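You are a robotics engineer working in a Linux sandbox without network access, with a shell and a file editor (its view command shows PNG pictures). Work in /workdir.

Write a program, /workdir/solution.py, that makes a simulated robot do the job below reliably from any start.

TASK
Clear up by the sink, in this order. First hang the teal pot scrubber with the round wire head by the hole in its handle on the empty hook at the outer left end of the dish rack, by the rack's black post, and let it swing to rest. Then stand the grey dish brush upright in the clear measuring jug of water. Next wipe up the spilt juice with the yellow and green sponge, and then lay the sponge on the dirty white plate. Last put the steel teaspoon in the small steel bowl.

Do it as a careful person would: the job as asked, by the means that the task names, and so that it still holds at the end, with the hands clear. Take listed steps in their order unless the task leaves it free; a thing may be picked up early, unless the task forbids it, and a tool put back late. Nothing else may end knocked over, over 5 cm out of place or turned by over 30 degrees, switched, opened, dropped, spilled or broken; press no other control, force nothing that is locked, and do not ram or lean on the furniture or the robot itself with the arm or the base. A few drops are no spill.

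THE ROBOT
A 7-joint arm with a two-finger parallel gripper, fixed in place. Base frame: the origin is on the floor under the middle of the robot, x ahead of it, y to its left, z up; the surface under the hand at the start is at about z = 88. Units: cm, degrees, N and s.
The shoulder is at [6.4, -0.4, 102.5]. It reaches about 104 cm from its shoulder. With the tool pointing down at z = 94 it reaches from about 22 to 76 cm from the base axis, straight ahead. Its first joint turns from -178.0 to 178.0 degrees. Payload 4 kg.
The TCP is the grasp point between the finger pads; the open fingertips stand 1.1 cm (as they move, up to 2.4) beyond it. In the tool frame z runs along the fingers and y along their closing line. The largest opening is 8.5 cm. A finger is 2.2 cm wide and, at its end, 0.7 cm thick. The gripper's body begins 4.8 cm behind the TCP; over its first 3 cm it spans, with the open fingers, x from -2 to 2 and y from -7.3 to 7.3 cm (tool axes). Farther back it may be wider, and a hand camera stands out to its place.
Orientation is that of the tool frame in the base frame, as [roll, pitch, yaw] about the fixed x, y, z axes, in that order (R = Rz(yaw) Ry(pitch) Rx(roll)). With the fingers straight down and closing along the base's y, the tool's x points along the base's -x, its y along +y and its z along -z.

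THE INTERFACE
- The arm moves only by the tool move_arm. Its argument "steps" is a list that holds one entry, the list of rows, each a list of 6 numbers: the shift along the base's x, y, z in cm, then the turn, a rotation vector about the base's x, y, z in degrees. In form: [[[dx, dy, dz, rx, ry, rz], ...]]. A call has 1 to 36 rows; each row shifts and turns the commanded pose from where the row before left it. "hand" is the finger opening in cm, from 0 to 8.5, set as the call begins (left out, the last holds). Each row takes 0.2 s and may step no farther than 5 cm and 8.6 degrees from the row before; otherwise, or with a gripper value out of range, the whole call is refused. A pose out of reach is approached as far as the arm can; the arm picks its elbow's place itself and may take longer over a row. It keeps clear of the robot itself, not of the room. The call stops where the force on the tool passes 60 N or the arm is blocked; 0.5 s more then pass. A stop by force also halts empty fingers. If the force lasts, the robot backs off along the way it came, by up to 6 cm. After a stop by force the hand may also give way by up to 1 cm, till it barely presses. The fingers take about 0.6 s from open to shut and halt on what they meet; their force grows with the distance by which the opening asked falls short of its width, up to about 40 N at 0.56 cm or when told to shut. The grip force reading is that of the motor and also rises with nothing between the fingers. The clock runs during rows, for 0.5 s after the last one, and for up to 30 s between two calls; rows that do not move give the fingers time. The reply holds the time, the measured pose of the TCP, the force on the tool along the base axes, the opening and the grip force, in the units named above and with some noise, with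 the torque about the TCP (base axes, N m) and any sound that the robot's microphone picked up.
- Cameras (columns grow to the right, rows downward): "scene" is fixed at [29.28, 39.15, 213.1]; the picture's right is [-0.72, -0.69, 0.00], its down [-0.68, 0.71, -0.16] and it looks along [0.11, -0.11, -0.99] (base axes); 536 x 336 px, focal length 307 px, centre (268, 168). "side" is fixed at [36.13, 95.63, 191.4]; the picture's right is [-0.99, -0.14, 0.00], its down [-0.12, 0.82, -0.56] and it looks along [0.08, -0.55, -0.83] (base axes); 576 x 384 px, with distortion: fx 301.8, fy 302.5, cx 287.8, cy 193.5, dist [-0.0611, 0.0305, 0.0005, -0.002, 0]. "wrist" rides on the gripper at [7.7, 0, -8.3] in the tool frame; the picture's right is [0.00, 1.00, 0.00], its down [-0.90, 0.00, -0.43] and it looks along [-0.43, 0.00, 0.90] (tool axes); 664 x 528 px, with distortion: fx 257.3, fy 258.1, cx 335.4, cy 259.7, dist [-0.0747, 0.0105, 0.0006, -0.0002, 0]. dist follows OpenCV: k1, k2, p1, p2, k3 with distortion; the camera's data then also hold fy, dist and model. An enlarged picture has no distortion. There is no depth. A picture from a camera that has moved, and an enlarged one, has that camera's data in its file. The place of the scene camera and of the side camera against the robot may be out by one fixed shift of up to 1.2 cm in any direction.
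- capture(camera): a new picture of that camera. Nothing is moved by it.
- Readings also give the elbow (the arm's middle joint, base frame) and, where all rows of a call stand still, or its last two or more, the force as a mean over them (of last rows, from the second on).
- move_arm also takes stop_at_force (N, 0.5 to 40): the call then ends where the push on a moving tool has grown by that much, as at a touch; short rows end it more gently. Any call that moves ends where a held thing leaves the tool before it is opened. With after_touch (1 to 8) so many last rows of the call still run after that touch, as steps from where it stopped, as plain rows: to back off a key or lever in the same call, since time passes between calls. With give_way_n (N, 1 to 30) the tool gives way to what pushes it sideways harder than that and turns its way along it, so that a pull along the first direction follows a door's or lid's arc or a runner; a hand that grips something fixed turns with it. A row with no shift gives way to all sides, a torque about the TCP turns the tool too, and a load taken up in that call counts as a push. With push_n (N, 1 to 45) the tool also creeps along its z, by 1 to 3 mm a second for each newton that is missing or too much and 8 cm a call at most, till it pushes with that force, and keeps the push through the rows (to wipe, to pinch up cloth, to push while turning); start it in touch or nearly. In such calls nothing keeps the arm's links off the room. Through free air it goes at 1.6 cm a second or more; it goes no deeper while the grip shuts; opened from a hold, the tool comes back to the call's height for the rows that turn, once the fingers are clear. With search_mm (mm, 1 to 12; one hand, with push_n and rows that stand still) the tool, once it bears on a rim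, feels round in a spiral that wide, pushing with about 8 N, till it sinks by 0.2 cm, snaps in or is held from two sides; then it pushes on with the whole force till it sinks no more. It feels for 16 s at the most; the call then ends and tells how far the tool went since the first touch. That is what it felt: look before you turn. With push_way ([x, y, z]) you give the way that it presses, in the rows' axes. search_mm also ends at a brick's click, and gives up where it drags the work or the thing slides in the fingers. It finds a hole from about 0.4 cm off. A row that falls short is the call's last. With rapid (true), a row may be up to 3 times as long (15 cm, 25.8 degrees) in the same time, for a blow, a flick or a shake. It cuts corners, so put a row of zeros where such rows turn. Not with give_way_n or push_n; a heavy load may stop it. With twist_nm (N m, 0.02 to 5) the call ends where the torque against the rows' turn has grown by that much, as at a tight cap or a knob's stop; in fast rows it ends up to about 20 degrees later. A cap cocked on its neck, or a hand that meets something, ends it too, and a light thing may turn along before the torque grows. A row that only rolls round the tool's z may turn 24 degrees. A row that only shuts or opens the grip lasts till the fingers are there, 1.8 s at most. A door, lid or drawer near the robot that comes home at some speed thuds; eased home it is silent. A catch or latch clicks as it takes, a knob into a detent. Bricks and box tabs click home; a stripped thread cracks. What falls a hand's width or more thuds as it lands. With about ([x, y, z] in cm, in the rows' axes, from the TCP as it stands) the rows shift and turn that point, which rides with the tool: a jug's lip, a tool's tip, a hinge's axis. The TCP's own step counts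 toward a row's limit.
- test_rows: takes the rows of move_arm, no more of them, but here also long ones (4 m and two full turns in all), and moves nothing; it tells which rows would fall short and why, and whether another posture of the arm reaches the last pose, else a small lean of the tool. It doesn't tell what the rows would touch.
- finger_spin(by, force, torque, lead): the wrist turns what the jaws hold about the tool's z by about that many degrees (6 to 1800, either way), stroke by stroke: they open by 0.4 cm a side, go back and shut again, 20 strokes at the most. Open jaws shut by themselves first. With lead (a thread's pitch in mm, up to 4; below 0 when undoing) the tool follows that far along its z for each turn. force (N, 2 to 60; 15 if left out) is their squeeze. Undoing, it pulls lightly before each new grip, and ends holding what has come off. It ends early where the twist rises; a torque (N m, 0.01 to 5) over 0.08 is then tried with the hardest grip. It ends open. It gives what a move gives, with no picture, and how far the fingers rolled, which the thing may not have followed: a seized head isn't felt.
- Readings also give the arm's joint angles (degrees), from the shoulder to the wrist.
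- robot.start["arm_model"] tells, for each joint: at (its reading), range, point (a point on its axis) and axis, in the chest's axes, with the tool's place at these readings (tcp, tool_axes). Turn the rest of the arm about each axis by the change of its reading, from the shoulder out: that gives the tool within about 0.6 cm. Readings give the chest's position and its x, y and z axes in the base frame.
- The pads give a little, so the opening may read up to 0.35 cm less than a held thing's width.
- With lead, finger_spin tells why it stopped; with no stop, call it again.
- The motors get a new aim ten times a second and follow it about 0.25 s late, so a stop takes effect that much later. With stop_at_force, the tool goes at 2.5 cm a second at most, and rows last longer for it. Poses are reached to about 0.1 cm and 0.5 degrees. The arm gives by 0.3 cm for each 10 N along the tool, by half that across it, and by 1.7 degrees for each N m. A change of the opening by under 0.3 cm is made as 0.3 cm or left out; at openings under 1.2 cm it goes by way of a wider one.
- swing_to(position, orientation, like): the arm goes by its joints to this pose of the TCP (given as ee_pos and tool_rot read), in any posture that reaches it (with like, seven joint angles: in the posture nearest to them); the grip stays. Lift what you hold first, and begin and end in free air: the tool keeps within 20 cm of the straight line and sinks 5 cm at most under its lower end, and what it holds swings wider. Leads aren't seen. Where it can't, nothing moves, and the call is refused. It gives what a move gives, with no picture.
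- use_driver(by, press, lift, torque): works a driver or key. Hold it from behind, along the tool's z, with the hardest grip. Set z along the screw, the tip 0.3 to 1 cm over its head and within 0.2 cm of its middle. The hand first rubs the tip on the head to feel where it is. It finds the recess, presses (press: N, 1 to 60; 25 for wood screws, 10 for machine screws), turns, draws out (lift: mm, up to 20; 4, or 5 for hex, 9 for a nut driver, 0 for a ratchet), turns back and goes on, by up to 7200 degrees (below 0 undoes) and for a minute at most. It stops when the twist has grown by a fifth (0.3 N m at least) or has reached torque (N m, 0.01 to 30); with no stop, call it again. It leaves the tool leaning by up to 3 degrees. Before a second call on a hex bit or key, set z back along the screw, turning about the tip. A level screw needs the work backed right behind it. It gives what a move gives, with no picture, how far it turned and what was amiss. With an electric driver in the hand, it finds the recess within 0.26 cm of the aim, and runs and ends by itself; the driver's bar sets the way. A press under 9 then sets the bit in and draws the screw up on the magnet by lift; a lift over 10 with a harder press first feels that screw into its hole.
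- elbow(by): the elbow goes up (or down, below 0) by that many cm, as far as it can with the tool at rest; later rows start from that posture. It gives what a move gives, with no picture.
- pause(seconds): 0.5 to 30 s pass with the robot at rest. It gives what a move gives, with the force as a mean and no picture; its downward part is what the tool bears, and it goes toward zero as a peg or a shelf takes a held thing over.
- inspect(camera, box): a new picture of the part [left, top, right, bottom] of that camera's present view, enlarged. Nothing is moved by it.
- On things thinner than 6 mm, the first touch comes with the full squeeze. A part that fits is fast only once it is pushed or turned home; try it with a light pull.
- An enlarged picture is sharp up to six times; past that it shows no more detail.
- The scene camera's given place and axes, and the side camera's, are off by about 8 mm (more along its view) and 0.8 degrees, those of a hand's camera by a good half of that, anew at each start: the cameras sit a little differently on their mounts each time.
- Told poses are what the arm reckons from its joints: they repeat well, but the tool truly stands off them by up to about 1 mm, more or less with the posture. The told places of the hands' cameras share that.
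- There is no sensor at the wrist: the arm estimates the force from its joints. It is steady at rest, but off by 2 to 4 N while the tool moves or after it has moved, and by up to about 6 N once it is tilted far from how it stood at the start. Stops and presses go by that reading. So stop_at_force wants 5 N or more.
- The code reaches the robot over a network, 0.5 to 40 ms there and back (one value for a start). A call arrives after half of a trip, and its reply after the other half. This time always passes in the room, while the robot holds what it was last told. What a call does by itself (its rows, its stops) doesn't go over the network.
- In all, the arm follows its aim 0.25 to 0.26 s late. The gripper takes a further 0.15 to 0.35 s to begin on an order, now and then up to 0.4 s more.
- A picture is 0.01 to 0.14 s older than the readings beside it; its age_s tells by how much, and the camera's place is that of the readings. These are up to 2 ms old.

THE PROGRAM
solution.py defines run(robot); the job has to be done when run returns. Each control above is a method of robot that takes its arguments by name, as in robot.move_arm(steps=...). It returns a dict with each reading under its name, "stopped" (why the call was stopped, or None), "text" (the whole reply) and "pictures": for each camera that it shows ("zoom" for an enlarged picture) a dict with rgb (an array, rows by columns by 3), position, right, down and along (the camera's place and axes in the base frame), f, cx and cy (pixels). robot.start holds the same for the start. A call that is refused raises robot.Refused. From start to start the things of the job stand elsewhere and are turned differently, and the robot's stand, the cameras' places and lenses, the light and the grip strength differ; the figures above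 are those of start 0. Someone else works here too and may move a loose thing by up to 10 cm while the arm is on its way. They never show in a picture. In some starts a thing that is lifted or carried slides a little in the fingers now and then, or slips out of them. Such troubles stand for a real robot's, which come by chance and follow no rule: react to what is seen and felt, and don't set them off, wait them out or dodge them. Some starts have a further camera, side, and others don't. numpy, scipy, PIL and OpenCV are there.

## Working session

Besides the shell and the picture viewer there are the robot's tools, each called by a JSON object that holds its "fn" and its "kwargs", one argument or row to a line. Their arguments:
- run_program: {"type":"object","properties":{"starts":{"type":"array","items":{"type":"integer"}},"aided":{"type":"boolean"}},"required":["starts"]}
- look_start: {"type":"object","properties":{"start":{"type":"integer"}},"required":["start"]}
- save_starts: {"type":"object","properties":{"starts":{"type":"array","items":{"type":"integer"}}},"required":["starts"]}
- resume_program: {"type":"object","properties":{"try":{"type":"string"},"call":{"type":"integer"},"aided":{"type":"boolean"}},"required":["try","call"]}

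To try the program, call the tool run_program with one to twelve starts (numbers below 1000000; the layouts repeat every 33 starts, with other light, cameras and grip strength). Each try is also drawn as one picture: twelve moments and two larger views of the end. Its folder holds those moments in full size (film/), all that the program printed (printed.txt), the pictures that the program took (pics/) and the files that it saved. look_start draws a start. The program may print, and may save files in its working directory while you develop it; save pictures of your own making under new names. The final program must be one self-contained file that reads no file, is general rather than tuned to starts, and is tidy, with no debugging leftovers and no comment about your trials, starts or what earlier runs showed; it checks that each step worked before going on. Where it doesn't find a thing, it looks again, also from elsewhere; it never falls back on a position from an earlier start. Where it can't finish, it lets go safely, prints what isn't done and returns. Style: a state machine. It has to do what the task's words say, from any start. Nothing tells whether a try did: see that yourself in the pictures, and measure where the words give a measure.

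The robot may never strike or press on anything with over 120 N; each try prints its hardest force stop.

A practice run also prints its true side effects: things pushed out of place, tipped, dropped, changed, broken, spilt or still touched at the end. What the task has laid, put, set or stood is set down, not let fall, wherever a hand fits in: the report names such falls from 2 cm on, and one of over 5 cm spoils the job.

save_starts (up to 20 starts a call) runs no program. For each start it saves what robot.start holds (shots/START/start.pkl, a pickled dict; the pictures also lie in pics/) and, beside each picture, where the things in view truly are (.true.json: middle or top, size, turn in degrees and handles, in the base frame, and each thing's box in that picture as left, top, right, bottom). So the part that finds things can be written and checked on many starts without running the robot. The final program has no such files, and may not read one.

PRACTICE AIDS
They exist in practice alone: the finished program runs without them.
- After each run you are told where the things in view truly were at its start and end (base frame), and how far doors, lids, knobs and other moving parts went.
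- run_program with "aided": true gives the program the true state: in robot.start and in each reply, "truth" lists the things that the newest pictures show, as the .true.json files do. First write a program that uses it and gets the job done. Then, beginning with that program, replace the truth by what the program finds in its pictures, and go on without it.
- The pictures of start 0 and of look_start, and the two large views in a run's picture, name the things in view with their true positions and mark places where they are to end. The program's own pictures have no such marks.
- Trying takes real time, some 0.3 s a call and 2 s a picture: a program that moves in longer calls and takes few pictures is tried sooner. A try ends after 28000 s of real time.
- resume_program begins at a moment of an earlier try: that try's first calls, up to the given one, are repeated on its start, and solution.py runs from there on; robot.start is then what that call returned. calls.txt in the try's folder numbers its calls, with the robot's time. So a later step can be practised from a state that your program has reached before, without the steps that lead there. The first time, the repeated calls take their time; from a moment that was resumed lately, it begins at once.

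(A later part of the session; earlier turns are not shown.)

View /workdir/view/a.png

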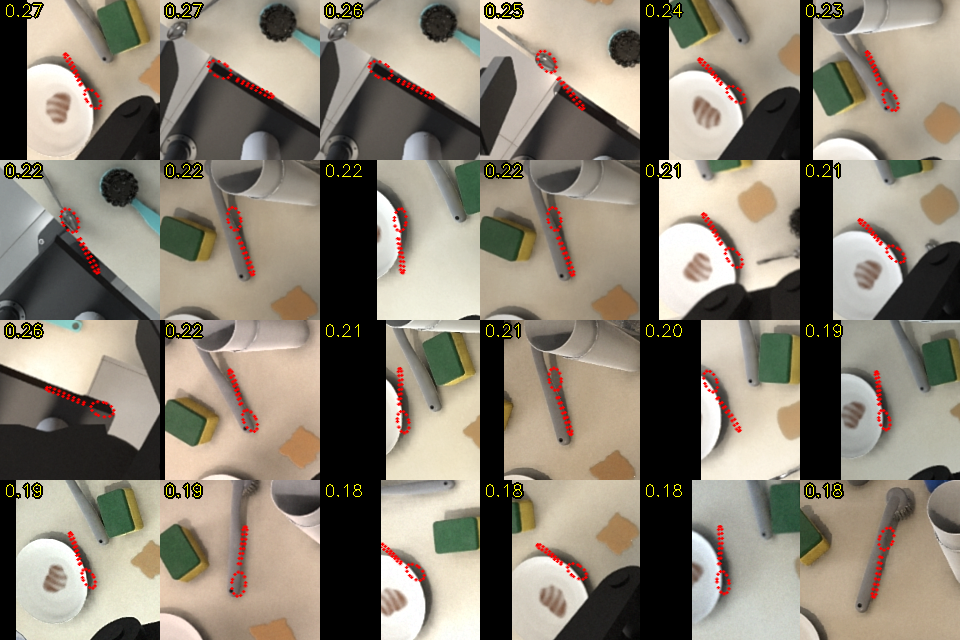

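```bash
cd /workdir; wc -l src/*.py; cat src/10_geometry.py src/20_arm.py
```

```text
  111 src/10_geometry.py
  398 src/20_arm.py
  203 src/30_things.py
  248 src/35_pictures.py
   66 src/38_looks.py
  244 src/40_sight.py
  474 src/50_job.py
 1744 total
import itertools
from dataclasses import dataclass, replace
from enum import Enum, auto
from functools import cached_property

import cv2
import numpy as np
from numpy.lib.stride_tricks import sliding_window_view
from scipy import ndimage, optimize
from scipy.spatial.distance import cdist
from scipy.spatial.transform import Rotation

COUNTER = 88.0
X, Y, Z = np.eye(3)


class Trouble(Exception):
    """A step did not work; the state machine decides how to go on."""


# ---------------------------------------------------------------- geometry

def unit(v):
    v = np.asarray(v, float)
    return v / np.maximum(np.linalg.norm(v, axis=-1, keepdims=True), 1e-9)


def pose(position=(0, 0, 0), axes=np.eye(3)):
    frame = np.eye(4)
    frame[:3, :3], frame[:3, 3] = axes, position
    return frame


def turn(axis, degrees):
    return pose(axes=Rotation.from_rotvec(np.asarray(axis, float) * degrees, degrees=True).as_matrix())


def shift(x=0.0, y=0.0, z=0.0):
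    return pose((x, y, z))


def inverse(frame):
    return np.linalg.inv(frame)


def carry(frame, points):
    """The points of a frame (or of a stack of frames) in the outer axes."""
    points = np.asarray(points, float)
    if points.ndim == 1:
        return frame[..., :3, :3] @ points + frame[..., :3, 3]
    return points @ np.swapaxes(frame[..., :3, :3], -1, -2) + frame[..., None, :3, 3]


def heading(v):
    return float(np.degrees(np.arctan2(v[1], v[0])))


def wrap(degrees):
    return (degrees + 180) % 360 - 180


def between(a, b, share):
    """The frame so far along the straight way from a to b."""
    swing = Rotation.from_matrix(b[:3, :3] @ a[:3, :3].T).as_rotvec()
    return pose(a[:3, 3] + share * (b[:3, 3] - a[:3, 3]),
                Rotation.from_rotvec(share * swing).as_matrix() @ a[:3, :3])


def apart(a, b):
    """Distance (cm) and angle (degrees) between two frames."""
    angle = Rotation.from_matrix(b[:3, :3] @ a[:3, :3].T).magnitude()
    return float(np.linalg.norm(b[:3, 3] - a[:3, 3])), float(np.degrees(angle))


def along(corners, step, weights=1.0):
    """The corners of a polyline, with points between them at most a step apart."""
    corners = np.asarray(corners, float)
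    pieces = [np.linspace(a, b, int(np.linalg.norm((b - a) * weights) / step) + 1, endpoint=False)
              for a, b in zip(corners, corners[1:])]
    return np.vstack([*pieces, corners[-1]])


def circle(radius, z=0.0, count=60, x=0.0):
    angle = np.arange(count) * 2 * np.pi / count
    return np.column_stack([x + radius * np.cos(angle), radius * np.sin(angle), np.full(count, z)])


def lattice(*ranges):
    return np.array(list(itertools.product(*ranges)), float)


def moves(rows):
    """A stack of frames from rows of a shift and a rotation vector."""
    frames = np.tile(np.eye(4), (len(rows), 1, 1))
    frames[:, :3, 3], frames[:, :3, :3] = rows[:, :3], Rotation.from_rotvec(rows[:, 3:], degrees=True).as_matrix()
    return frames


def refine(score, frame, spread, pivot=(0, 0, 0), count=120, rounds=10):
    """The best frame near this one and its score, found by narrowing a cloud of moves about a pivot."""
    random, middle, scatter = np.random.default_rng(0), np.zeros(6), np.diag(spread)
    best, most = frame, -np.inf
    for _ in range(rounds):
        rows = np.vstack([middle, middle + random.normal(size=(count, len(scatter))) @ scatter])
        frames = frame @ pose(pivot) @ moves(rows) @ inverse(pose(pivot))
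        scores = score(frames)
        good = np.argsort(-scores)[:12]
        if scores[good[0]] > most:
            best, most = frames[good[0]], float(scores[good[0]])
        middle, scatter = rows[good].mean(axis=0), (rows[good] - middle) / np.sqrt(len(good))
    return best, most
# ---------------------------------------------------------------- the arm and its surroundings

DOWN = pose(axes=np.diag([1.0, -1.0, -1.0]))
CAMERA = pose((7.7, 0, -8.3), np.column_stack([(0, 1, 0), (-0.9028, 0, -0.4301), (-0.4301, 0, 0.9028)]))
WIDE_OPEN = 8.5
PAD_BALLS = 6
LEVER = np.array([2, 2, 1.5, 1.5, 0.8, 1.0, 0.4])


def fingertip(opening):
    """How far the fingertips stand beyond the TCP at this opening."""
    return min(2.4, np.sqrt(5.715 ** 2 - (opening / 2 - 0.49) ** 2) - 3.2)


def pad_corners(opening):
    return lattice((-1.1, 1.1), (-opening / 2 - 0.7, opening / 2 + 0.7), (fingertip(opening),))


def hand_balls(opening):
    """Balls (x, y, z, radius) in the tool frame that cover the hand; the pads come first."""
    half, tip = opening / 2, fingertip(opening)
    paired = [(0.5, half + 0.4, tip - 0.7, 0.7), (-0.5, half + 0.4, tip - 0.7, 0.7),
              (0, half + 0.6, tip - 2.4, 1.2), (0, half + 1.5, tip - 4.8, 1.7),
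              (0, 4.4 + 0.12 * opening, -6.8, 2.0), (5.3, 2.6, -16, 2.6)]
    single = [(0, 0, -7.5, 3.4), (0, 0, -11.5, 4.2), (0, 0, -16, 4.3), (0, 0, -21, 4.3), (0, 0, -26, 5.5),
              (0, 0, -31, 6.5), (8.2, 0, -9.4, 2.2), (5, 0, -9.5, 1.8)]
    return np.array([(x, side * y, z, r) for x, y, z, r in paired for side in (1, -1)] + single)


class Kinematics:
    """The arm's joints, in radians; every method takes a stack of postures or poses."""

    def __init__(self, start):
        model = start["arm_model"]
        chest = pose(start["chest position"], np.array(start["chest axes"]).T)
        self.zero = np.radians(model["at"])
        self.low, self.high = (np.radians(model["range"]) + np.radians([5, -5])).T
        self.points = carry(chest, model["point"])
        self.axes = unit(np.array(model["axis"]) @ chest[:3, :3].T)
        self.tool = tool_pose(start)
        self.shoulder = self.points[1]
        self.upper, self.fore, self.hand = np.linalg.norm(
            np.diff([*self.points[[1, 3, 5]], self.tool[:3, 3]], axis=0), axis=1)

    def forward(self, postures):
        """The tool's frames, and a point and the axis of each joint."""
        count = len(postures)
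        moved = np.tile(np.eye(4), (count, 1, 1))
        points, axes = np.empty((2, count, 7, 3))
        for joint, (point, axis) in enumerate(zip(self.points, self.axes)):
            points[:, joint], axes[:, joint] = carry(moved, point), moved[:, :3, :3] @ axis
            angle = (postures[:, joint] - self.zero[joint])[:, None, None]
            cross = np.cross(np.eye(3), axis)
            step = np.tile(np.eye(4), (count, 1, 1))
            step[:, :3, :3] += np.sin(angle) * cross + (1 - np.cos(angle)) * (cross @ cross)
            step[:, :3, 3] = point - step[:, :3, :3] @ point
            moved = moved @ step
        return moved @ self.tool, points, axes

    def track(self, frames, postures, rounds=25):
        """The postures near the given ones that reach the frames, and which of them do."""
        for _ in range(rounds):
            tools, points, axes = self.forward(postures)
            swing = Rotation.from_matrix(frames[:, :3, :3] @ np.swapaxes(tools[:, :3, :3], 1, 2)).as_rotvec()
            miss = np.hstack([(frames[:, :3, 3] - tools[:, :3, 3]) / 30, swing])
            reached = np.abs(miss).max(axis=1) < 2e-3
            if reached.all():
                break
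            rates = np.concatenate([np.cross(axes, tools[:, None, :3, 3] - points) / 30, axes], axis=2)
            pull = np.linalg.solve(np.swapaxes(rates, 1, 2) @ rates + 1e-3 * np.eye(6), miss[..., None])
            step = (rates @ pull)[..., 0]
            step /= np.maximum(1, np.abs(step).max(axis=1, keepdims=True) / 0.3)
            postures = np.clip(postures + step, self.low, self.high)
        return postures, reached

    def solve(self, frames, bend):
        """Postures with the elbow up and the wrist bent to the given side (1 or -1)."""
        reach = frames[:, :3, 3] - self.hand * frames[:, :3, 2] - self.shoulder
        span = np.clip(np.linalg.norm(reach, axis=1), 25, self.upper + self.fore - 0.2)
        postures = np.zeros((len(frames), 7))
        postures[:, 0] = np.arctan2(reach[:, 1], reach[:, 0])
        postures[:, 1] = (np.arctan2(np.hypot(reach[:, 0], reach[:, 1]), reach[:, 2])
                          - np.arccos((self.upper ** 2 + span ** 2 - self.fore ** 2) / (2 * self.upper * span)))
        postures[:, 3] = np.arccos((span ** 2 - self.upper ** 2 - self.fore ** 2) / (2 * self.upper * self.fore))

        def angle(axis, a, b):
            return np.arctan2(np.sum(axis * np.cross(a, b), axis=1), np.sum(a * b, axis=1))

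        tools, _, axes = self.forward(postures)
        hinge = bend * unit(np.cross(tools[:, :3, 2], frames[:, :3, 2]))
        postures[:, 4] = angle(axes[:, 4], axes[:, 5], hinge)
        postures[:, 5] = angle(hinge, tools[:, :3, 2], frames[:, :3, 2])
        tools, _, axes = self.forward(postures)
        postures[:, 6] = angle(axes[:, 6], tools[:, :3, 0], frames[:, :3, 0])
        return self.track(frames, np.clip(postures, self.low, self.high))


def beyond(a, b):
    """The distance from a corner's inside, given the distances beyond its two faces."""
    return np.sqrt(np.maximum(a, 0) ** 2 + np.maximum(b, 0) ** 2)


@dataclass
class Block:
    """An upright prism with rounded corners, or only its wall."""
    frame: np.ndarray
    half: tuple
    radius: float
    bottom: float
    top: float
    hollow: bool = False

    def gap(self, points):
        (cos, sin), x, y = self.frame[:2, 0], points[..., 0] - self.frame[0, 3], points[..., 1] - self.frame[1, 3]
        side = beyond(np.abs(cos * x + sin * y) - self.half[0], np.abs(cos * y - sin * x) - self.half[1]) - self.radius
        if self.hollow:
            side = np.abs(side)
        return beyond(side, np.maximum(self.bottom - points[..., 2], points[..., 2] - self.top))


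def box(frame, xs, ys, zs):
    middle = frame @ shift(np.mean(xs), np.mean(ys))
    return Block(middle, (np.ptp(xs) / 2, np.ptp(ys) / 2), 0.0, *zs)


@dataclass
class Balls:
    balls: np.ndarray

    def gap(self, points):
        gaps = cdist(self.balls[:, :3], points.reshape(-1, 3)) - self.balls[:, 3:]
        return gaps.min(axis=0).reshape(points.shape[:-1])


@dataclass
class Several:
    parts: tuple

    def gap(self, points):
        return np.min([part.gap(points) for part in self.parts], axis=0)


class Planner:
    """Finds postures and paths that keep the arm, and what it holds, off the obstacles."""

    def __init__(self, kinematics):
        self.kinematics = kinematics
        self.obstacles = {"counter": box(pose(), (-300, 300), (-300, 300), (0, COUNTER)),
                          "mast": Block(shift(-3, 18), (0, 0), 3.0, 0, 150),
                          "mast head": Block(shift(0, 17), (5, 5), 2.0, 150, 160)}
        self.random = np.random.default_rng(0)
        self.risk = None

    def clearance(self, postures, opening, load=(), touching=()):
        """The least gap of each posture. Pads and load may come up to what is named in touching."""
        tools, joints, _ = self.kinematics.forward(postures)
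        balls = np.vstack([np.reshape(load, (-1, 4)), hand_balls(opening)])
        points = carry(tools, balls[:, :3])
        shoulder, elbow, wrist = joints[:, 1:2], joints[:, 3:4], joints[:, 5:6]
        share = np.clip(np.sum((points - shoulder) * (elbow - shoulder), axis=2) / self.kinematics.upper ** 2, 0, 1)
        own = np.linalg.norm(points - shoulder - share[..., None] * (elbow - shoulder), axis=2) - 6.5
        column = Block(pose(self.kinematics.points[0]), (0, 0), 6.0, 0, self.kinematics.shoulder[2])
        least = (np.minimum(own, column.gap(points)) - balls[:, 3]).min(axis=1)
        links = [elbow + t * (wrist - elbow) for t in (0, 0.3, 0.55, 0.8)] + [shoulder + 0.7 * (elbow - shoulder)]
        points = np.concatenate([points, *links], axis=1)
        radii = np.r_[balls[:, 3], 7.5, 5.5, 4.8, 5.5, 6.0]
        for name, obstacle in self.obstacles.items():
            first = len(load) + PAD_BALLS if name in touching else 0
            least = np.minimum(least, (obstacle.gap(points[:, first:]) - radii[first:]).min(axis=1))
        return least

    def rate(self, ways, near, opening, load=(), touching=()):
        """The first posture and the cost of each way (a row of tool frames); infinite where it is barred."""
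        ways = np.asarray(ways)
        firsts, costs = np.zeros((len(ways), 7)), np.full(len(ways), np.inf)
        for bend in (1, -1):
            first, able = self.kinematics.solve(ways[:, 0], bend)
            alive = np.flatnonzero(able)
            postures, gap, cost = first[alive], np.inf, 0.25 * np.abs(first[alive] - near).max(axis=1)
            for step in range(ways.shape[1]):
                if not len(alive):
                    break
                onward, able = self.kinematics.track(ways[alive, step], postures, 12)
                cost += np.maximum(np.abs(onward - postures).max(axis=1) - 0.9, 0) + self.strain(onward) / 2
                gap = np.minimum(gap, self.clearance(onward, opening, load, touching))
                able &= gap > -0.4
                alive, postures, gap, cost = alive[able], onward[able], gap[able], cost[able]
            cost = cost + 0.15 * np.maximum(3.5 - gap, 0) ** 2
            better = cost < costs[alive]
            firsts[alive[better]], costs[alive[better]] = first[alive[better]], cost[better]
        return firsts, costs

    def strain(self, postures):
        """A cost for nearness to the joints' ends and for an elbow that is swung aside."""
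        slack = np.minimum(postures - self.kinematics.low, self.kinematics.high - postures)
        return np.sum(np.maximum(1 - slack / 0.2, 0) ** 2, axis=1) + 0.3 * postures[:, 2] ** 2

    def path(self, start, goal, opening, load):
        """Postures that lead from start to goal with as wide a margin as can be found, and with a load carried low."""
        ends = np.array([start, goal])
        at_ends = self.clearance(ends, opening, load) - 0.4

        def slack(postures):
            """By how much postures keep the margin, which narrows toward a cramped end."""
            away = np.maximum(np.linalg.norm((postures[:, None] - ends) * LEVER, axis=2) - 0.1, 0)
            return self.clearance(postures, opening, load) - np.minimum(margin, (at_ends + margin * away).min(axis=1))

        def advance(a, b):
            """The postures from a toward b, as far as they keep the margin, and whether that is all the way."""
            postures = np.linspace(a, b, int(np.abs(b - a).max() / 0.04) + 2)[1:]
            good = slack(postures) >= 0
            return postures[np.logical_and.accumulate(good)], good.all()

        def toll(postures):
            risk = self.risk(carry(self.kinematics.forward(postures)[0], load[:, :3])).mean(axis=1)
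            return (0.25 + risk) ** 2 + 3 * np.maximum(0.4 - slack(postures), 0) ** 2 + 0.3 * self.strain(postures)

        def routes():
            if len(load):
                yield self.ease(self.by_hub(ends, toll), toll)
            route = ends if advance(start, goal)[1] else self.grow(ends, self.scatter(ends, count // 2), advance)
            if route is not None:
                route = self.shorten(route, advance)
                if len(load):
                    yield self.ease(route, toll)
                yield route

        for margin, count in ((3.0, 200), (2.0, 400), (1.0, 800)):
            for found in routes():
                if slack(along(found, 0.04)).min() > -0.15 * margin:
                    return found[1:]
        raise Trouble("no clear path")

    def by_hub(self, ends, toll):
        """The cheapest of some routes with one corner, at which the tool is already turned as at the end."""
        first, last = self.kinematics.forward(ends)[0]
        places = between(first, last, 0.4)[:3, 3] + self.random.normal(0, 10, (80, 3))
        hubs = self.kinematics.track(np.array([pose(place, last[:3, :3]) for place in places]),
                                     np.tile(ends[1], (len(places), 1)), 10)[0]
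        hubs = np.vstack([hubs, ends.mean(axis=0)])
        legs = np.linspace(hubs[:, None], ends, 8, endpoint=False)
        tolls = np.sqrt(toll(legs.reshape(-1, 7))).reshape(legs.shape[:3]).mean(axis=0)
        best = np.argmin(np.sum(tolls * np.linalg.norm(hubs[:, None] - ends, axis=2), axis=1))
        return [ends[0], hubs[best], ends[1]]

    @staticmethod
    def shorten(route, advance):
        """Cuts the corners of a route, to and fro."""
        for _ in range(4):
            rest, route = along(route, 0.15, LEVER)[::-1], []
            while len(rest) > 1:
                route.append(rest[0])
                rest = rest[next(i for i in range(len(rest) - 1, 0, -1) if i == 1 or advance(rest[0], rest[i])[1]):]
            route.append(rest[0])
        return route

    def ease(self, route, toll):
        """Bends a route so that the toll of its postures, weighed by its steps, comes to the least."""
        corners = along(route, 0.9)
        if len(corners) < 3:
            return corners
        mix = along(np.eye(len(corners)), 0.2)

        def total(inner):
            corners[1:-1] = inner.reshape(-1, 7)
            postures = mix @ corners
            tolls = toll((postures[:, None] + 0.01 * np.eye(8, 7)).reshape(-1, 7)).reshape(-1, 8)
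            here, steps = tolls[:, 7:], np.diff(postures, axis=0, prepend=postures[:1], append=postures[-1:])
            weights = np.convolve(np.sum(steps ** 2, axis=1), (1, 1), "valid")[:, None]
            slopes = weights * (tolls[:, :7] - here) / 0.01
            slopes -= 2 * np.diff(steps * np.convolve(here[:, 0], (1, 1))[:, None], axis=0)
            return np.sum(weights * here), (mix.T @ slopes)[1:-1].ravel()

        limits = list(zip(self.kinematics.low, self.kinematics.high)) * (len(corners) - 2)
        found = optimize.minimize(total, corners[1:-1].flatten(), jac=True, bounds=limits, options={"maxfun": 70})
        corners[1:-1] = found.x.reshape(-1, 7)
        return corners

    def scatter(self, ends, count):
        """Random postures: with the tool drawn back from either end, and between such."""
        tools, random = self.kinematics.forward(ends)[0], self.random
        frames = [shift(*random.normal(0, 6, 3)) @ backed(tools[i % 2], *random.uniform(0, 20, 2))
                  @ turn(random.normal(size=3), 15) for i in range(count)]
        near = self.kinematics.track(np.array(frames), np.tile(ends, (count // 2, 1)), 10)[0]
        a, b = near[random.integers(count, size=(2, count))]
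        spread = random.uniform(0.1, 1, (count, 1)) * (0.7, 0.35, 0.15, 0.6, 0.5, 0.5, 0.6)
        mixed = a + random.random((count, 1)) * (b - a) + random.normal(0, spread)
        return random.permutation(np.vstack([near, np.clip(mixed, self.kinematics.low, self.kinematics.high)]))

    @staticmethod
    def grow(ends, aims, advance):
        """Grows a tree of postures from each end toward the aims, and returns a route once they meet."""
        trees = [[[end]] for end in ends]
        for count, aim in enumerate(aims):
            routes = {}
            for side in (count % 2, 1 - count % 2):
                tips = np.array([route[-1] for route in trees[side]])
                route = trees[side][int(np.argmin(np.linalg.norm((tips - aim) * LEVER, axis=1)))]
                postures, whole = advance(route[-1], aim)
                if not len(postures):
                    break
                aim = postures[-1 if whole else len(postures) * 2 // 3]
                routes[side] = route + [aim]
                trees[side].append(routes[side])
            else:
                if whole:
                    return routes[0] + routes[1][-2::-1]
        return None


def backed(frames, distance, rise=0.0):
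    """Tool frames drawn back along the fingers, and raised."""
    return shift(z=rise) @ frames @ shift(z=-distance)


def tool_pose(reading):
    return pose(reading["ee_pos"], Rotation.from_euler("xyz", reading["tool_rot"], degrees=True).as_matrix())




class Arm:
    """Moves the real arm, keeps its latest readings and knows what it holds."""

    def __init__(self, robot):
        self.robot, self.reading = robot, robot.start
        self.kinematics = Kinematics(robot.start)
        self.planner = Planner(self.kinematics)
        self.held, self.in_hand, self.lost_at = None, pose(), None

    @property
    def tool(self):
        return tool_pose(self.reading)

    @property
    def posture(self):
        return np.radians(self.reading["joint angles"])

    @property
    def opening(self):
        return float(np.clip(self.reading["grip_width"], 0, WIDE_OPEN))

    @property
    def load(self):
        return self.held.balls_in(self.in_hand) if self.held else ()

    def note(self, reading):
        """Keeps a reply, and tells whether the move was stopped."""
        self.reading = reading
        if self.held and not self.held.is_held(reading):
            name, self.held = self.held.name, None
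            self.lost_at = shift(*(self.tool @ self.in_hand)[:2, 3], COUNTER)
            raise Trouble(f"the {name} slipped out of the fingers")
        return bool(reading["stopped"])

    def pause(self, seconds):
        self.note(self.robot.pause(seconds=seconds))

    def fingers(self, opening):
        self.note(self.robot.move_arm(steps=[[[0.0] * 6]], hand=float(opening)))

    def glide(self, *frames, step=2.5, **options):
        """Goes on straight lines through the frames, and tells whether it was stopped on the way."""
        rows, last = [], self.tool
        for frame in frames:
            distance, angle = apart(last, frame)
            count = int(max(distance / step, angle / (2 * step))) + 1
            swing = Rotation.from_matrix(frame[:3, :3] @ last[:3, :3].T).as_rotvec(degrees=True)
            rows += [(np.r_[frame[:3, 3] - last[:3, 3], swing] / count).tolist()] * count
            last = frame
        return any(self.note(self.robot.move_arm(steps=[rows[first:first + 36]], **options))
                   for first in range(0, len(rows), 36))

    def go(self, *frames, **options):
        """Glides where nothing is to be touched."""
        if self.glide(*frames, **options):
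            raise Trouble(f"the arm was stopped: {self.reading['stopped']}")
        if apart(self.tool, frames[-1])[0] > 1.0:
            raise Trouble("the arm fell short of its goal")

    def travel(self, goal):
        """Goes to a posture by a path that clears all known obstacles."""
        for corner in self.planner.path(self.posture, goal, self.opening, self.load):
            start = self.posture
            pieces = int(np.abs(corner - start).max() / np.radians(45)) + 1
            for posture in np.linspace(start, corner, pieces + 1)[1:]:
                self.swing(posture)

    def swing(self, posture):
        frames = self.kinematics.forward(np.linspace(self.posture, posture, 7)[1:])[0]
        try:
            stopped = self.note(self.robot.swing_to(
                position=frames[-1, :3, 3].tolist(), like=np.degrees(posture).tolist(),
                orientation=Rotation.from_matrix(frames[-1, :3, :3]).as_euler("xyz", degrees=True).tolist()))
        except self.robot.Refused:
            stopped = self.glide(*frames)
        if stopped:
            raise Trouble(f"the arm was stopped: {self.reading['stopped']}")
```

```bash
cd /workdir; cat src/30_things.py src/35_pictures.py
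```

```text
# ---------------------------------------------------------------- the things and the ways to handle them

@dataclass(frozen=True, eq=False)
class Utensil:
    """A thing to be picked up. Its frame lies on the counter, with x toward its working end."""
    name: str
    balls: np.ndarray
    width: float            # where it is gripped
    widths: tuple           # finger openings at which it is held
    spots: tuple            # places along x to grip it, the best first
    tilts: tuple            # of the fingers toward the working end, the best first
    leans: tuple            # of the fingers to the side
    sides: tuple            # where the hand's camera is: 0 over the working end, 180 over the other
    other_spots: tuple = () # places that do for shifting it
    floor: float = 0.2      # the fingertips' gap to the counter
    squeeze: float = 0.0    # the opening asked for when gripping

    @property
    def opening(self):
        return min(self.width + 2.0, WIDE_OPEN)

    def is_held(self, reading):
        return self.widths[0] < reading["grip_width"] < self.widths[1] and reading["finger_force"] > 2

    def balls_in(self, frame):
        return np.column_stack([carry(frame, self.balls[:, :3]), self.balls[:, 3]])

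    def obstacle(self, frame):
        return Balls(self.balls_in(frame))

    def middle(self, spot):
        """The point on the thing's axis at this place along x."""
        return np.array([spot, 0, np.interp(spot, self.balls[:, 0], self.balls[:, 2])])

    def grasps(self, any_hold=False):
        """Tool frames in the thing's frame and their costs; with any_hold, those that only serve to shift it."""
        choices = (self.spots, self.tilts, self.leans, self.sides)
        if any_hold:
            choices = (self.spots + self.other_spots, range(-45, 46, 15), range(-30, 31, 10), (0, 180))
        frames, costs = [], []
        for spot, tilt, lean, side in lattice(*choices):
            frame, middle = turn(X, lean) @ turn(Y, -tilt) @ DOWN @ turn(Z, side), self.middle(spot)
            corners = carry(frame, pad_corners(self.width + 1.5 * (lean != 0)))[:, 2]
            z = self.floor - min(corners.min(), carry(frame, pad_corners(self.width))[:, 2].min())
            if self.floor + self.width * np.sin(np.radians(abs(lean))) < middle[2] + 0.1:
                x, y = frame[:2, 2] * (middle[2] - z) / frame[2, 2]
                frames.append(shift(spot - x, -y, z) @ frame)
                costs.append(abs(spot - self.spots[0]) / 12 + abs(tilt - self.tilts[0]) / 60 + abs(lean) / 12)
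        return np.array(frames), np.array(costs)


@dataclass(frozen=True, eq=False)
class Vessel:
    """A round thing that stands on the counter. Its frame lies on the counter under its middle, x toward any handle."""
    name: str
    radius: float
    height: float
    hollow: bool = False
    spout_to_handle: tuple = ()

    def obstacle(self, frame):
        levels = (COUNTER, COUNTER + self.height)
        parts = [Block(frame, (0, 0), self.radius, *levels, self.hollow)]
        if self.spout_to_handle:
            parts.append(box(frame, self.spout_to_handle, (-1.5, 1.5), levels))
        return Several(parts)


SCRUBBER = Utensil("pot scrubber", np.vstack([along([(0, 0, 0.4, 1.15), (15, 0, 0.4, 1.2)], 2.2), (19.2, 0, 1.4, 3.5)]),
                   width=2.5, widths=(1.2, 3.2), floor=0.03,
                   spots=(9.3,), tilts=(0, -8, 8), leans=(0,), sides=(180,), other_spots=(5,))
BRUSH = Utensil("dish brush", along([(-11.7, 0, 0.6, 0.9), (-7, 0, 1.3, 1.25), (5, 0, 3, 1), (7.5, 0, 2.1, 2.1),
                                     (10, 0, 2, 2.5)], 2.7),
                width=2.5, widths=(0.9, 3.2),
                spots=(-6.5, -8.5), tilts=(45, 38, 52), leans=(0, -8, 8), sides=(0,), other_spots=(-3, 1, 4.5))
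SPONGE = Utensil("sponge", lattice((-2.9, 0, 2.9), (-1.4, 1.4), (1.6,), (1.8,)),
                 width=6.0, widths=(3.0, 6.6), floor=0.9, squeeze=4.0,
                 spots=(0,), tilts=(0, 15, -15, 25, -25, 35, -35, 45, -45), leans=(0, -6, 6), sides=(0, 180))
SPOON = Utensil("teaspoon", np.vstack([along([(-6.5, 0, 0.15, 0.5), (-3.5, 0, 0.35, 0.5), (1.7, 0, 1.3, 0.4)], 1.5),
                                       (5, 0, 0.8, 1.7)]),
                width=0.8, widths=(0.15, 1.6), floor=-0.03,
                spots=(-0.7, 0.5, -1.7), tilts=(0, 15, -15, 30), leans=(0,), sides=(0, 180))
JUG = Vessel("measuring jug", 6.0, 14.5, spout_to_handle=(-8.2, 10))
PLATE = Vessel("plate", 10.0, 2.0)
BEAKER = Vessel("beaker", 4.1, 16.2)
BOWL = Vessel("steel bowl", 7.0, 5.3, hollow=True)

HOOK_WIRE = np.array([(0, 0, 0), (0.9, 0, -0.79), (1.78, 0, -0.79), (2.48, 0, -0.16), (2.48, 0, 3.5)])
HOOK_ON_RACK = shift(14.8, 0.8, 29.3)
HOLE = shift(z=0.4)


def furniture(rack):
    """The dish rack and what is built round it. Its frame lies on the counter at the free end of its foot."""
    def part(xs, ys, zs):
        return box(rack, xs, ys, COUNTER + np.array(zs))

    return {"wall": part((27.5, 60), (-200, 200), (0, 150)),
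            "cupboard": part((-7, 30), (-200, 200), (64, 150)),
            "shelf": part((-1.5, 24), (-80, -0.6), (34, 64)),
            "foot": part((-1, 24), (-1, 1), (0, 3.0)),
            "post": part((20.8, 24), (-1, 1), (0, 57)),
            "boards": part((19, 30), (5, 46), (0, 36)),
            "hanging utensils": part((15.8, 24), (-70, -4.5), (13, 34)),
            "tap": part((-6.5, 24), (-39, -33), (0, 34))}


def worktop(rack):
    """The counter from its front edge to the wall, on the side of the sink where the things lie."""
    return box(rack, (-45.5, 27.5), (-8, 100), (0, COUNTER))


def on_hook(hook, x, z, pitch, yaw=0.0):
    """The scrubber's frame with its hole at this place from the hook's tip, and its head swung out by pitch."""
    return hook @ shift(x, 0, z) @ turn(Z, yaw) @ turn(Y, 90 + pitch) @ turn(X, 180) @ inverse(HOLE)


def hanging_ways(hook):
    """Scrubber frames that lead its hole over the tip and down the wire, and their costs."""
    choices = lattice((20, 16, 12), (0, -8, 8))
    ways = [[on_hook(hook, -3, 1.1, pitch, yaw), on_hook(hook, -0.33, 0.1, pitch, yaw),
             on_hook(hook, 0.45, -0.39, pitch, yaw), on_hook(hook, 0.9, -0.7, pitch - 4, yaw),
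             on_hook(hook, 1.3, -0.8, 8, yaw), on_hook(hook, 1.3, -1.25, 8, yaw)] for pitch, yaw in choices]
    return np.array(ways), (20 - choices[:, 0]) / 15 + np.abs(choices[:, 1]) / 15


def in_jug(jug, side, roll, offset, height, lean):
    """The brush's frame, head down in the jug and leaning to a side."""
    return jug @ turn(Z, side) @ shift(offset, 0, height) @ turn(Y, 90 + lean) @ turn(X, roll) @ shift(-10, 0, -2)


def standing_ways(jug, bowl):
    """Brush frames from over the jug to leaning on its rim, away from the spout and the bowl, and their costs."""
    choices, ways = lattice(range(-105, 106, 35), range(0, 360, 30), (35, 20, 0)), []
    for side, roll, slant in choices:
        over = in_jug(jug, side, roll, 0, JUG.height + 7, 0)
        ways.append([over @ shift(10, 0, 2) @ turn(Y, -slant) @ shift(-10, 0, -2), over,
                     in_jug(jug, side, roll, 0, 5, 0), in_jug(jug, side, roll, -0.3, 3.0, 21)])
    toward_bowl = np.cos(np.radians(choices[:, 0] - heading(carry(inverse(jug), bowl[:3, 3])) + 30))
    return np.array(ways), np.abs(choices[:, 1] - 180) / 600 + (35 - choices[:, 2]) / 40 + (1 + toward_bowl) / 2


def in_bowl(bowl, side, roll=0.0, offset=3.0, slope=31):
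    """The spoon's frame with its tip on the bowl's bottom and its handle over the rim."""
    return bowl @ turn(Z, side) @ shift(offset, 0, 0.8) @ turn(Y, slope) @ shift(-6.3, 0, -0.5) @ turn(X, roll)


def putting_ways(bowl):
    """Spoon frames from over the bowl down into it, and their costs."""
    choices = lattice(range(0, 360, 15), range(-45, 46, 15), (0, 1))
    lying = np.array([in_bowl(bowl, side, roll, 3 - 1.5 * steep, 31 + 8 * steep) for side, roll, steep in choices])
    ways = np.stack([shift(z=rise) @ lying for rise in (BOWL.height + 2.5, 3, 0)], axis=1)
    return ways, np.abs(choices[:, 1]) / 150 + choices[:, 2] / 5


def leaning(head, level, play, rim, rolls):
    """Frames with a thing's head at a level within some play of the origin, and its handle on a rim (radius, z)."""
    x, y, side, roll = lattice(*[np.linspace(-play, play, 9)] * 2, range(0, 360, 6), rolls).T
    ahead = x * np.cos(np.radians(side)) + y * np.sin(np.radians(side))
    slope = np.degrees(np.arctan2(rim[1] - level, ahead + np.sqrt(np.abs(rim[0] ** 2 - x * x - y * y + ahead ** 2))))
    turns = Rotation.from_euler("ZYX", np.column_stack([side, slope, roll]), degrees=True).as_rotvec(degrees=True)
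    return moves(np.column_stack([x, y, np.full_like(x, level), turns])[np.hypot(x, y) <= play]) @ inverse(pose(head))


def resting_frames(utensil):
    """The frames, in that of its vessel, in which a thing may come to rest there."""
    if utensil is BRUSH:
        return leaning((10, 0, 2), 2.8, 3.0, (4.9, JUG.height), range(0, 360, 90))
    if utensil is SPOON:
        return leaning((6.3, 0, 0.6), 0.9, 5.2, (6.7, BOWL.height + 0.3), (0, 180))
    return moves(lattice(range(-4, 5), range(-4, 5), (0.6,), (0,), (0,), range(0, 180, 10)))


def laying_ways(spots, height=0.0, pitch=15):
    """Frames of a thing lying flat, from over the spots down onto them and turned every way, and their costs."""
    ways = [[shift(*spot[:2], COUNTER + height + rise) @ turn(Z, yaw) for rise in (9, 0)]
            for spot in spots for yaw in range(0, 360, pitch)]
    return np.array(ways), np.zeros(len(ways))


def wiping_ways(spill):
    """Sponge frames for strokes to and fro in two lanes that cover the spill's points, and their costs."""
    ways = []
    for yaw in range(0, 360, 15):
        axes = shift(*spill.mean(axis=0)) @ turn(Z, yaw)
        local = carry(inverse(axes), spill)[:, :2]
        middle, half = (local.max(axis=0) + local.min(axis=0)) / 2, np.ptp(local, axis=0) / 2
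        lane, stroke = max(half[0] - 3, 0.5), max(half[1] + 0.5, 3)
        ways.append([axes @ shift(*middle) @ shift(x * lane, y * stroke, z)
                     for x, y, z in ((0, 0, 9), (0, 0, 0), (-1, -1, 0), (-1, 1, 0), (1, 1, 0), (1, -1, 0))])
    return np.array(ways), np.zeros(len(ways))


def views(point, distances, holding):
    """Tool frames from which the hand's camera sees a point clear of the fingers, and their costs."""
    choices = lattice(range(0, 360, 45), range(-135, 136, 45), (0, 20, 40), distances)
    choices = choices[(choices[:, 2] > 0) | (choices[:, 0] == 0)]
    aim = turn(X, -24) @ turn(Y, -18) if holding else turn(X, -10)
    frames = [shift(*point) @ turn(Z, azimuth) @ turn(Y, -slant) @ DOWN @ turn(Z, 90 + roll + 180 * (slant == 0 == roll))
              @ shift(z=-distance) @ aim @ inverse(CAMERA) for azimuth, roll, slant, distance in choices]
    return np.array(frames)[:, None], choices[:, 2] / 50 + np.abs(choices[:, 3] - distances[0]) / 30


# ---------------------------------------------------------------- pictures

TONE = np.array([(1 / 3, 1, -0.5), (1 / 3, 0, 1), (1 / 3, -1, -0.5)], np.float32)


class Colour(Enum):
    """The mean and the tolerance of brightness, warmth and greenness, as logarithms against the counter."""
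    BARE = (-0.15, 0, 0), (0.7, 0.1, 0.06)
    TEAL = (-0.25, -0.55, 0.18), (0.9, 0.3, 0.14)
    GREY = (-0.35, -0.14, -0.02), (0.7, 0.085, 0.06)
    GREEN = (-0.87, -0.23, 0.36), (0.9, 0.25, 0.2)
    WHITE = (0.15, -0.09, -0.01), (0.45, 0.08, 0.06)
    WATER = (-0.25, -0.08, 0.01), (0.6, 0.08, 0.06)
    STEEL = (-1.05, 0.02, 0), (0.75, 0.2, 0.08)
    BLACK = (-1.6, -0.05, 0), (0.7, 0.3, 0.15)
    JUICE = (-0.2, 0.4, 0.03), (0.7, 0.24, 0.08)
    DISTINCT = "whatever is lighter or darker than its surroundings"


def edge_field(image):
    """The direction of the edge at each pixel, as the cosine and sine of its double; 0 where there is no edge."""
    image = cv2.GaussianBlur(image, (0, 0), 0.8)
    du, dv = cv2.Sobel(image, -1, 1, 0), cv2.Sobel(image, -1, 0, 1)
    uu, vv, uv = (du * du).sum(axis=2), (dv * dv).sum(axis=2), (du * dv).sum(axis=2)
    strength = uu + vv
    grain = 6 * np.percentile(strength, 35) + 0.1
    sharp = np.dstack([vv - uu, -2 * uv]) / (cv2.dilate(strength, np.ones((3, 3))) + grain)[..., None]
    return (0.6 * sharp + 1.1 * cv2.GaussianBlur(sharp, (0, 0), 2.0)).astype(np.float32)


def doubled(directions):
    u, v = directions[..., 0], directions[..., 1]
    return np.stack([u * u - v * v, 2 * u * v], axis=-1) / (u * u + v * v + 1e-12)[..., None]


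def line(corners, step=0.5):
    """An outline along a polyline: rows of a point, a direction and, for a rod, its radius (a fourth column)."""
    rows = along(corners, step)
    middles, directions = (rows[1:] + rows[:-1]) / 2, unit(np.diff(rows[:, :3], axis=0))
    if rows.shape[1] == 3:
        return np.column_stack([middles, directions, np.zeros(len(middles))])
    return np.vstack([np.column_stack([middles[:, :3], directions, side * middles[:, 3]]) for side in (1, -1)])


def ring(radius, z, x=0.0, count=48):
    points = circle(radius, z, count, x)
    return line([*points, points[0]], np.inf)


def mirrored(rows):
    """Points or an outline, together with their image across the plane y = 0."""
    return np.vstack([rows, rows * (1, -1, 1, 1, -1, 1, 1)[:rows.shape[1]]])


@dataclass(frozen=True, eq=False)
class Look:
    """How a thing shows in a picture: outlines that all have to be there, and points of known colours."""
    outlines: list
    colours: list = ()
    flat: bool = True       # its outlines tell little when they are seen edge-on
    odds: float = 1.0
    crowded: float = 0.0    # the share of its score that it keeps where the counter round it is not bare

    @property
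    def middle(self):
        return np.vstack(self.outlines)[:, :3].mean(axis=0)

    @property
    def reach(self):
        return np.linalg.norm(np.vstack(self.outlines)[:, :3] - self.middle, axis=1).max()

    @property
    def alone(self):
        """The look without the counter round it."""
        return replace(self, colours=[pair for pair in self.colours if pair[0] is not Colour.BARE])

    def moved(self, frame):
        outlines = [np.hstack([carry(frame, rows[:, :3]), rows[:, 3:6] @ frame[:3, :3].T, rows[:, 6:]])
                    for rows in self.outlines]
        return replace(self, outlines=outlines, colours=[(colour, carry(frame, at)) for colour, at in self.colours])

    def score(self, fits, shares):
        """One score, up to about 1, from how well each outline fits and each colour is met."""
        edges = np.prod([np.clip(fit, 0, 1.2) + 0.05 for fit in fits], axis=0) ** (1 / len(fits))
        own, around = (np.prod([0.2 + 0.8 * share for (colour, _), share in zip(self.colours, shares)
                                if (colour is Colour.BARE) == bare], axis=0) for bare in (False, True))
        return self.odds * edges * own * np.maximum(around, self.crowded)


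class Picture:
    """A picture of the hand's camera, with the camera's true frame and a mask of what the hand hides."""

    def __init__(self, data, mounting, scale=1.0):
        told = pose(data["position"], np.column_stack([data["right"], data["down"], data["along"]]))
        self.tool = told @ inverse(CAMERA)
        self.frame = self.tool @ mounting
        self.place = self.frame[:3, 3]
        self.focal = scale * np.array([data["f"], data.get("fy", data["f"])])
        self.centre = scale * (np.array([data["cx"], data["cy"]]) + 0.5) - 0.5
        self.distortion = data.get("dist", np.zeros(5))
        rgb = cv2.resize(np.asarray(data["rgb"], np.float32), None, fx=scale, fy=scale, interpolation=cv2.INTER_AREA)
        self.light = np.log(rgb + 16)
        self.clear = np.ones(rgb.shape[:2], np.float32)
        self.glare = (rgb.max(axis=2) > 248).astype(np.float32)
        self.tone, self.worktop, self.layers = None, None, {}

    @cached_property
    def edges(self):
        return edge_field(self.light)

    def layer(self, colour):
        """How like this colour each pixel is, from 0 to 1."""
        if colour is Colour.DISTINCT and colour not in self.layers:
            level = np.clip(180 + 60 * self.tone[..., 0], 0, 255)
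            reach = int(np.clip(3 * self.focal[0] / (self.place[2] - COUNTER), 5, 100))
            contrast = (level - cv2.medianBlur(level.astype(np.uint8), 2 * reach + 1)) ** 2
            self.layers[colour] = contrast / (contrast + 80)
        if colour not in self.layers:
            mean, tolerance = np.array(colour.value, np.float32)
            self.layers[colour] = 1 / (1 + np.sum(((self.tone - mean) / tolerance) ** 2, axis=2) ** 2)
        return self.layers[colour]

    def project(self, points):
        local = (points - self.place) @ self.frame[:3, :3]
        x, y = np.clip(np.moveaxis(local[..., :2] / np.maximum(local[..., 2:], 1e-3), -1, 0), -2.5, 2.5)
        k1, k2, p1, p2, k3 = self.distortion
        r = x * x + y * y
        grown = 1 + r * (k1 + r * (k2 + r * k3)) + 2 * (p1 * y + p2 * x)
        return (np.stack([x * grown + p2 * r, y * grown + p1 * r], axis=-1) * self.focal + self.centre).astype("f")

    @staticmethod
    def sample(layer, pixels):
        return cv2.remap(layer, pixels, None, cv2.INTER_LINEAR)

    def like(self, colour, points, pixels):
        """How like this colour the points are. Where the counter glares or has ended, nothing is seen to lie on it."""
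        values = self.sample(self.layer(colour), pixels)
        if colour is Colour.BARE and self.worktop:
            values = np.maximum(values, 0.9 * np.maximum(self.sample(self.glare, pixels), self.worktop.gap(points) > 0))
        return values

    def hide(self, points):
        """Masks what lies behind the hull of these points."""
        cv2.fillConvexPoly(self.clear, cv2.convexHull(self.project(points).astype(np.int32)), 0.0)

    def mean(self, values, pixels):
        """For each row, the mean of the values that are in view; low where few are."""
        clear = self.sample(self.clear, pixels)
        return np.sum(0.92 * clear * values + 0.02, axis=1) / np.sum(0.92 * clear + 0.08, axis=1)

    def fit(self, frames, outline):
        """For each frame, how well edges run along an outline."""
        points, directions = carry(frames, outline[:, :3]), outline[:, 3:6] @ np.swapaxes(frames[:, :3, :3], 1, 2)
        if outline[:, 6].any():
            points = points + outline[:, 6:] * unit(np.cross(directions, points - self.place))
        pixels = self.project(points)
        wanted = doubled(self.project(points + 0.05 * directions) - pixels)
        return self.mean(np.sum(self.sample(self.edges, pixels) * wanted, axis=-1), pixels)

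    def share(self, frames, colour, points):
        """For each frame, how well its points have this colour."""
        points = carry(frames, points)
        pixels = self.project(points)
        return self.mean(self.like(colour, points, pixels), pixels)

    def in_view(self, frames, look):
        """For each frame, how fully a look shows: 1 where most of it is in view and it is not seen edge-on."""
        clear = self.sample(self.clear, self.project(carry(frames, np.vstack(look.outlines)[::3, :3]))).mean(axis=1)
        facing = np.sum(frames[:, :3, 2] * unit(carry(frames, look.middle) - self.place), axis=1) if look.flat else 1
        return np.minimum(clear / 0.7, 1) * np.minimum(facing ** 2 / 0.3, 1)

    def rate(self, frames, look):
        """How well a thing at each of these frames fits the picture."""
        score = look.score([self.fit(frames, outline) for outline in look.outlines],
                           [self.share(frames, colour, points) for colour, points in look.colours])
        return score * self.in_view(frames, look)


def rating(look, pictures, power=3):
    """A function that rates frames by all the pictures; with a high power, the best of them counts most."""
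    return lambda frames: np.linalg.norm([picture.rate(frames, look) for picture in pictures], power, axis=0)


def best(fits):
    """Of pairs of a frame and its score, the one that scores most."""
    return max(fits, key=lambda fit: fit[1])


class Plan:
    """A square of the counter as the pictures show it, in cells along the base's axes."""

    def __init__(self, pictures, middle, half, cell=0.5):
        self.pictures, self.cell = pictures, cell
        x, y = np.meshgrid(*(np.arange(-half, half, cell) + centre for centre in middle[:2]))
        self.points = np.dstack([x, y, np.full_like(x, COUNTER)])

    def merged(self, height, read, unseen):
        """The mean over the pictures of what read takes from each, on a level at this height."""
        total, weight = 0.01 * unseen, 0.01
        for picture in self.pictures:
            pixels = picture.project(self.points + height * Z)
            clear = cv2.erode(picture.sample(picture.clear, pixels), np.ones((3, 3)))
            total, weight = total + clear * read(picture, pixels), weight + clear
        return (total / weight).astype(np.float32)

    def layer(self, colour, height=0.0, unseen=0.4):
        return self.merged(height, lambda picture, pixels: picture.like(colour, self.points, pixels), unseen)

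    def edges(self, height):
        return self.merged(height, lambda picture, pixels: np.moveaxis(
            edge_field(picture.sample(picture.light, pixels)), 2, 0), 0.0)

    def gather(self, layer, points, weights=itertools.repeat(1)):
        """For each cell, the weighted mean of a layer over these points about it."""
        cells = np.rint(points[:, :2] / self.cell).astype(int)
        margin = np.abs(cells).max()
        windows = sliding_window_view(np.pad(layer, margin, mode="edge"), layer.shape)
        return sum(float(weight) * windows[y, x] for (x, y), weight in zip(cells + margin, weights)) / len(cells)

    def trace(self, edges, outline):
        """For each cell, how well the edges run along an outline about it."""
        points = outline[:, :3] + outline[:, 6:] * np.cross(Z, outline[:, 3:6])
        return sum(self.gather(part, points, wanted) for part, wanted in zip(edges, doubled(outline[:, 3:5]).T))

    def likely(self, look, yaws, count, allowed=None):
        """The frames on the counter, or on its allowed cells, at which a look fits best, roughly and well apart."""
        edges = [self.edges(np.median(outline[:, 2])) for outline in look.outlines]
        layers = [self.layer(colour, points[:, 2].mean()) for colour, points in look.colours]
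        scores, frames = [], []
        for turned in (look.moved(turn(Z, yaw)) for yaw in yaws):
            scores.append(look.score([0.1 + self.trace(*pair) for pair in zip(edges, turned.outlines)],
                                     [self.gather(layer, pair[1]) for layer, pair in zip(layers, turned.colours)]))
            if allowed is not None:
                scores[-1] *= np.maximum(2 * self.gather(allowed, np.vstack(turned.outlines)[::5]) - 1, 0)
        scores = np.array(scores)
        for _ in range(count):
            index, row, column = np.unravel_index(np.argmax(scores), scores.shape)
            frames.append(pose(self.points[row, column]) @ turn(Z, yaws[index]))
            alike = np.abs(wrap(np.array(yaws) - yaws[index])) < 25
            scores[alike, max(row - 6, 0):row + 7, max(column - 6, 0):column + 7] = -1
        return frames

    def read(self, layer, points):
        """The values of a layer, with or without levels upward from the counter, at the cells of these points."""
        cells = (points - self.points[0, 0])[..., ::-1][..., -layer.ndim:] / self.cell
        return ndimage.map_coordinates(layer, np.moveaxis(cells, -1, 0), order=1, mode="nearest")
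```

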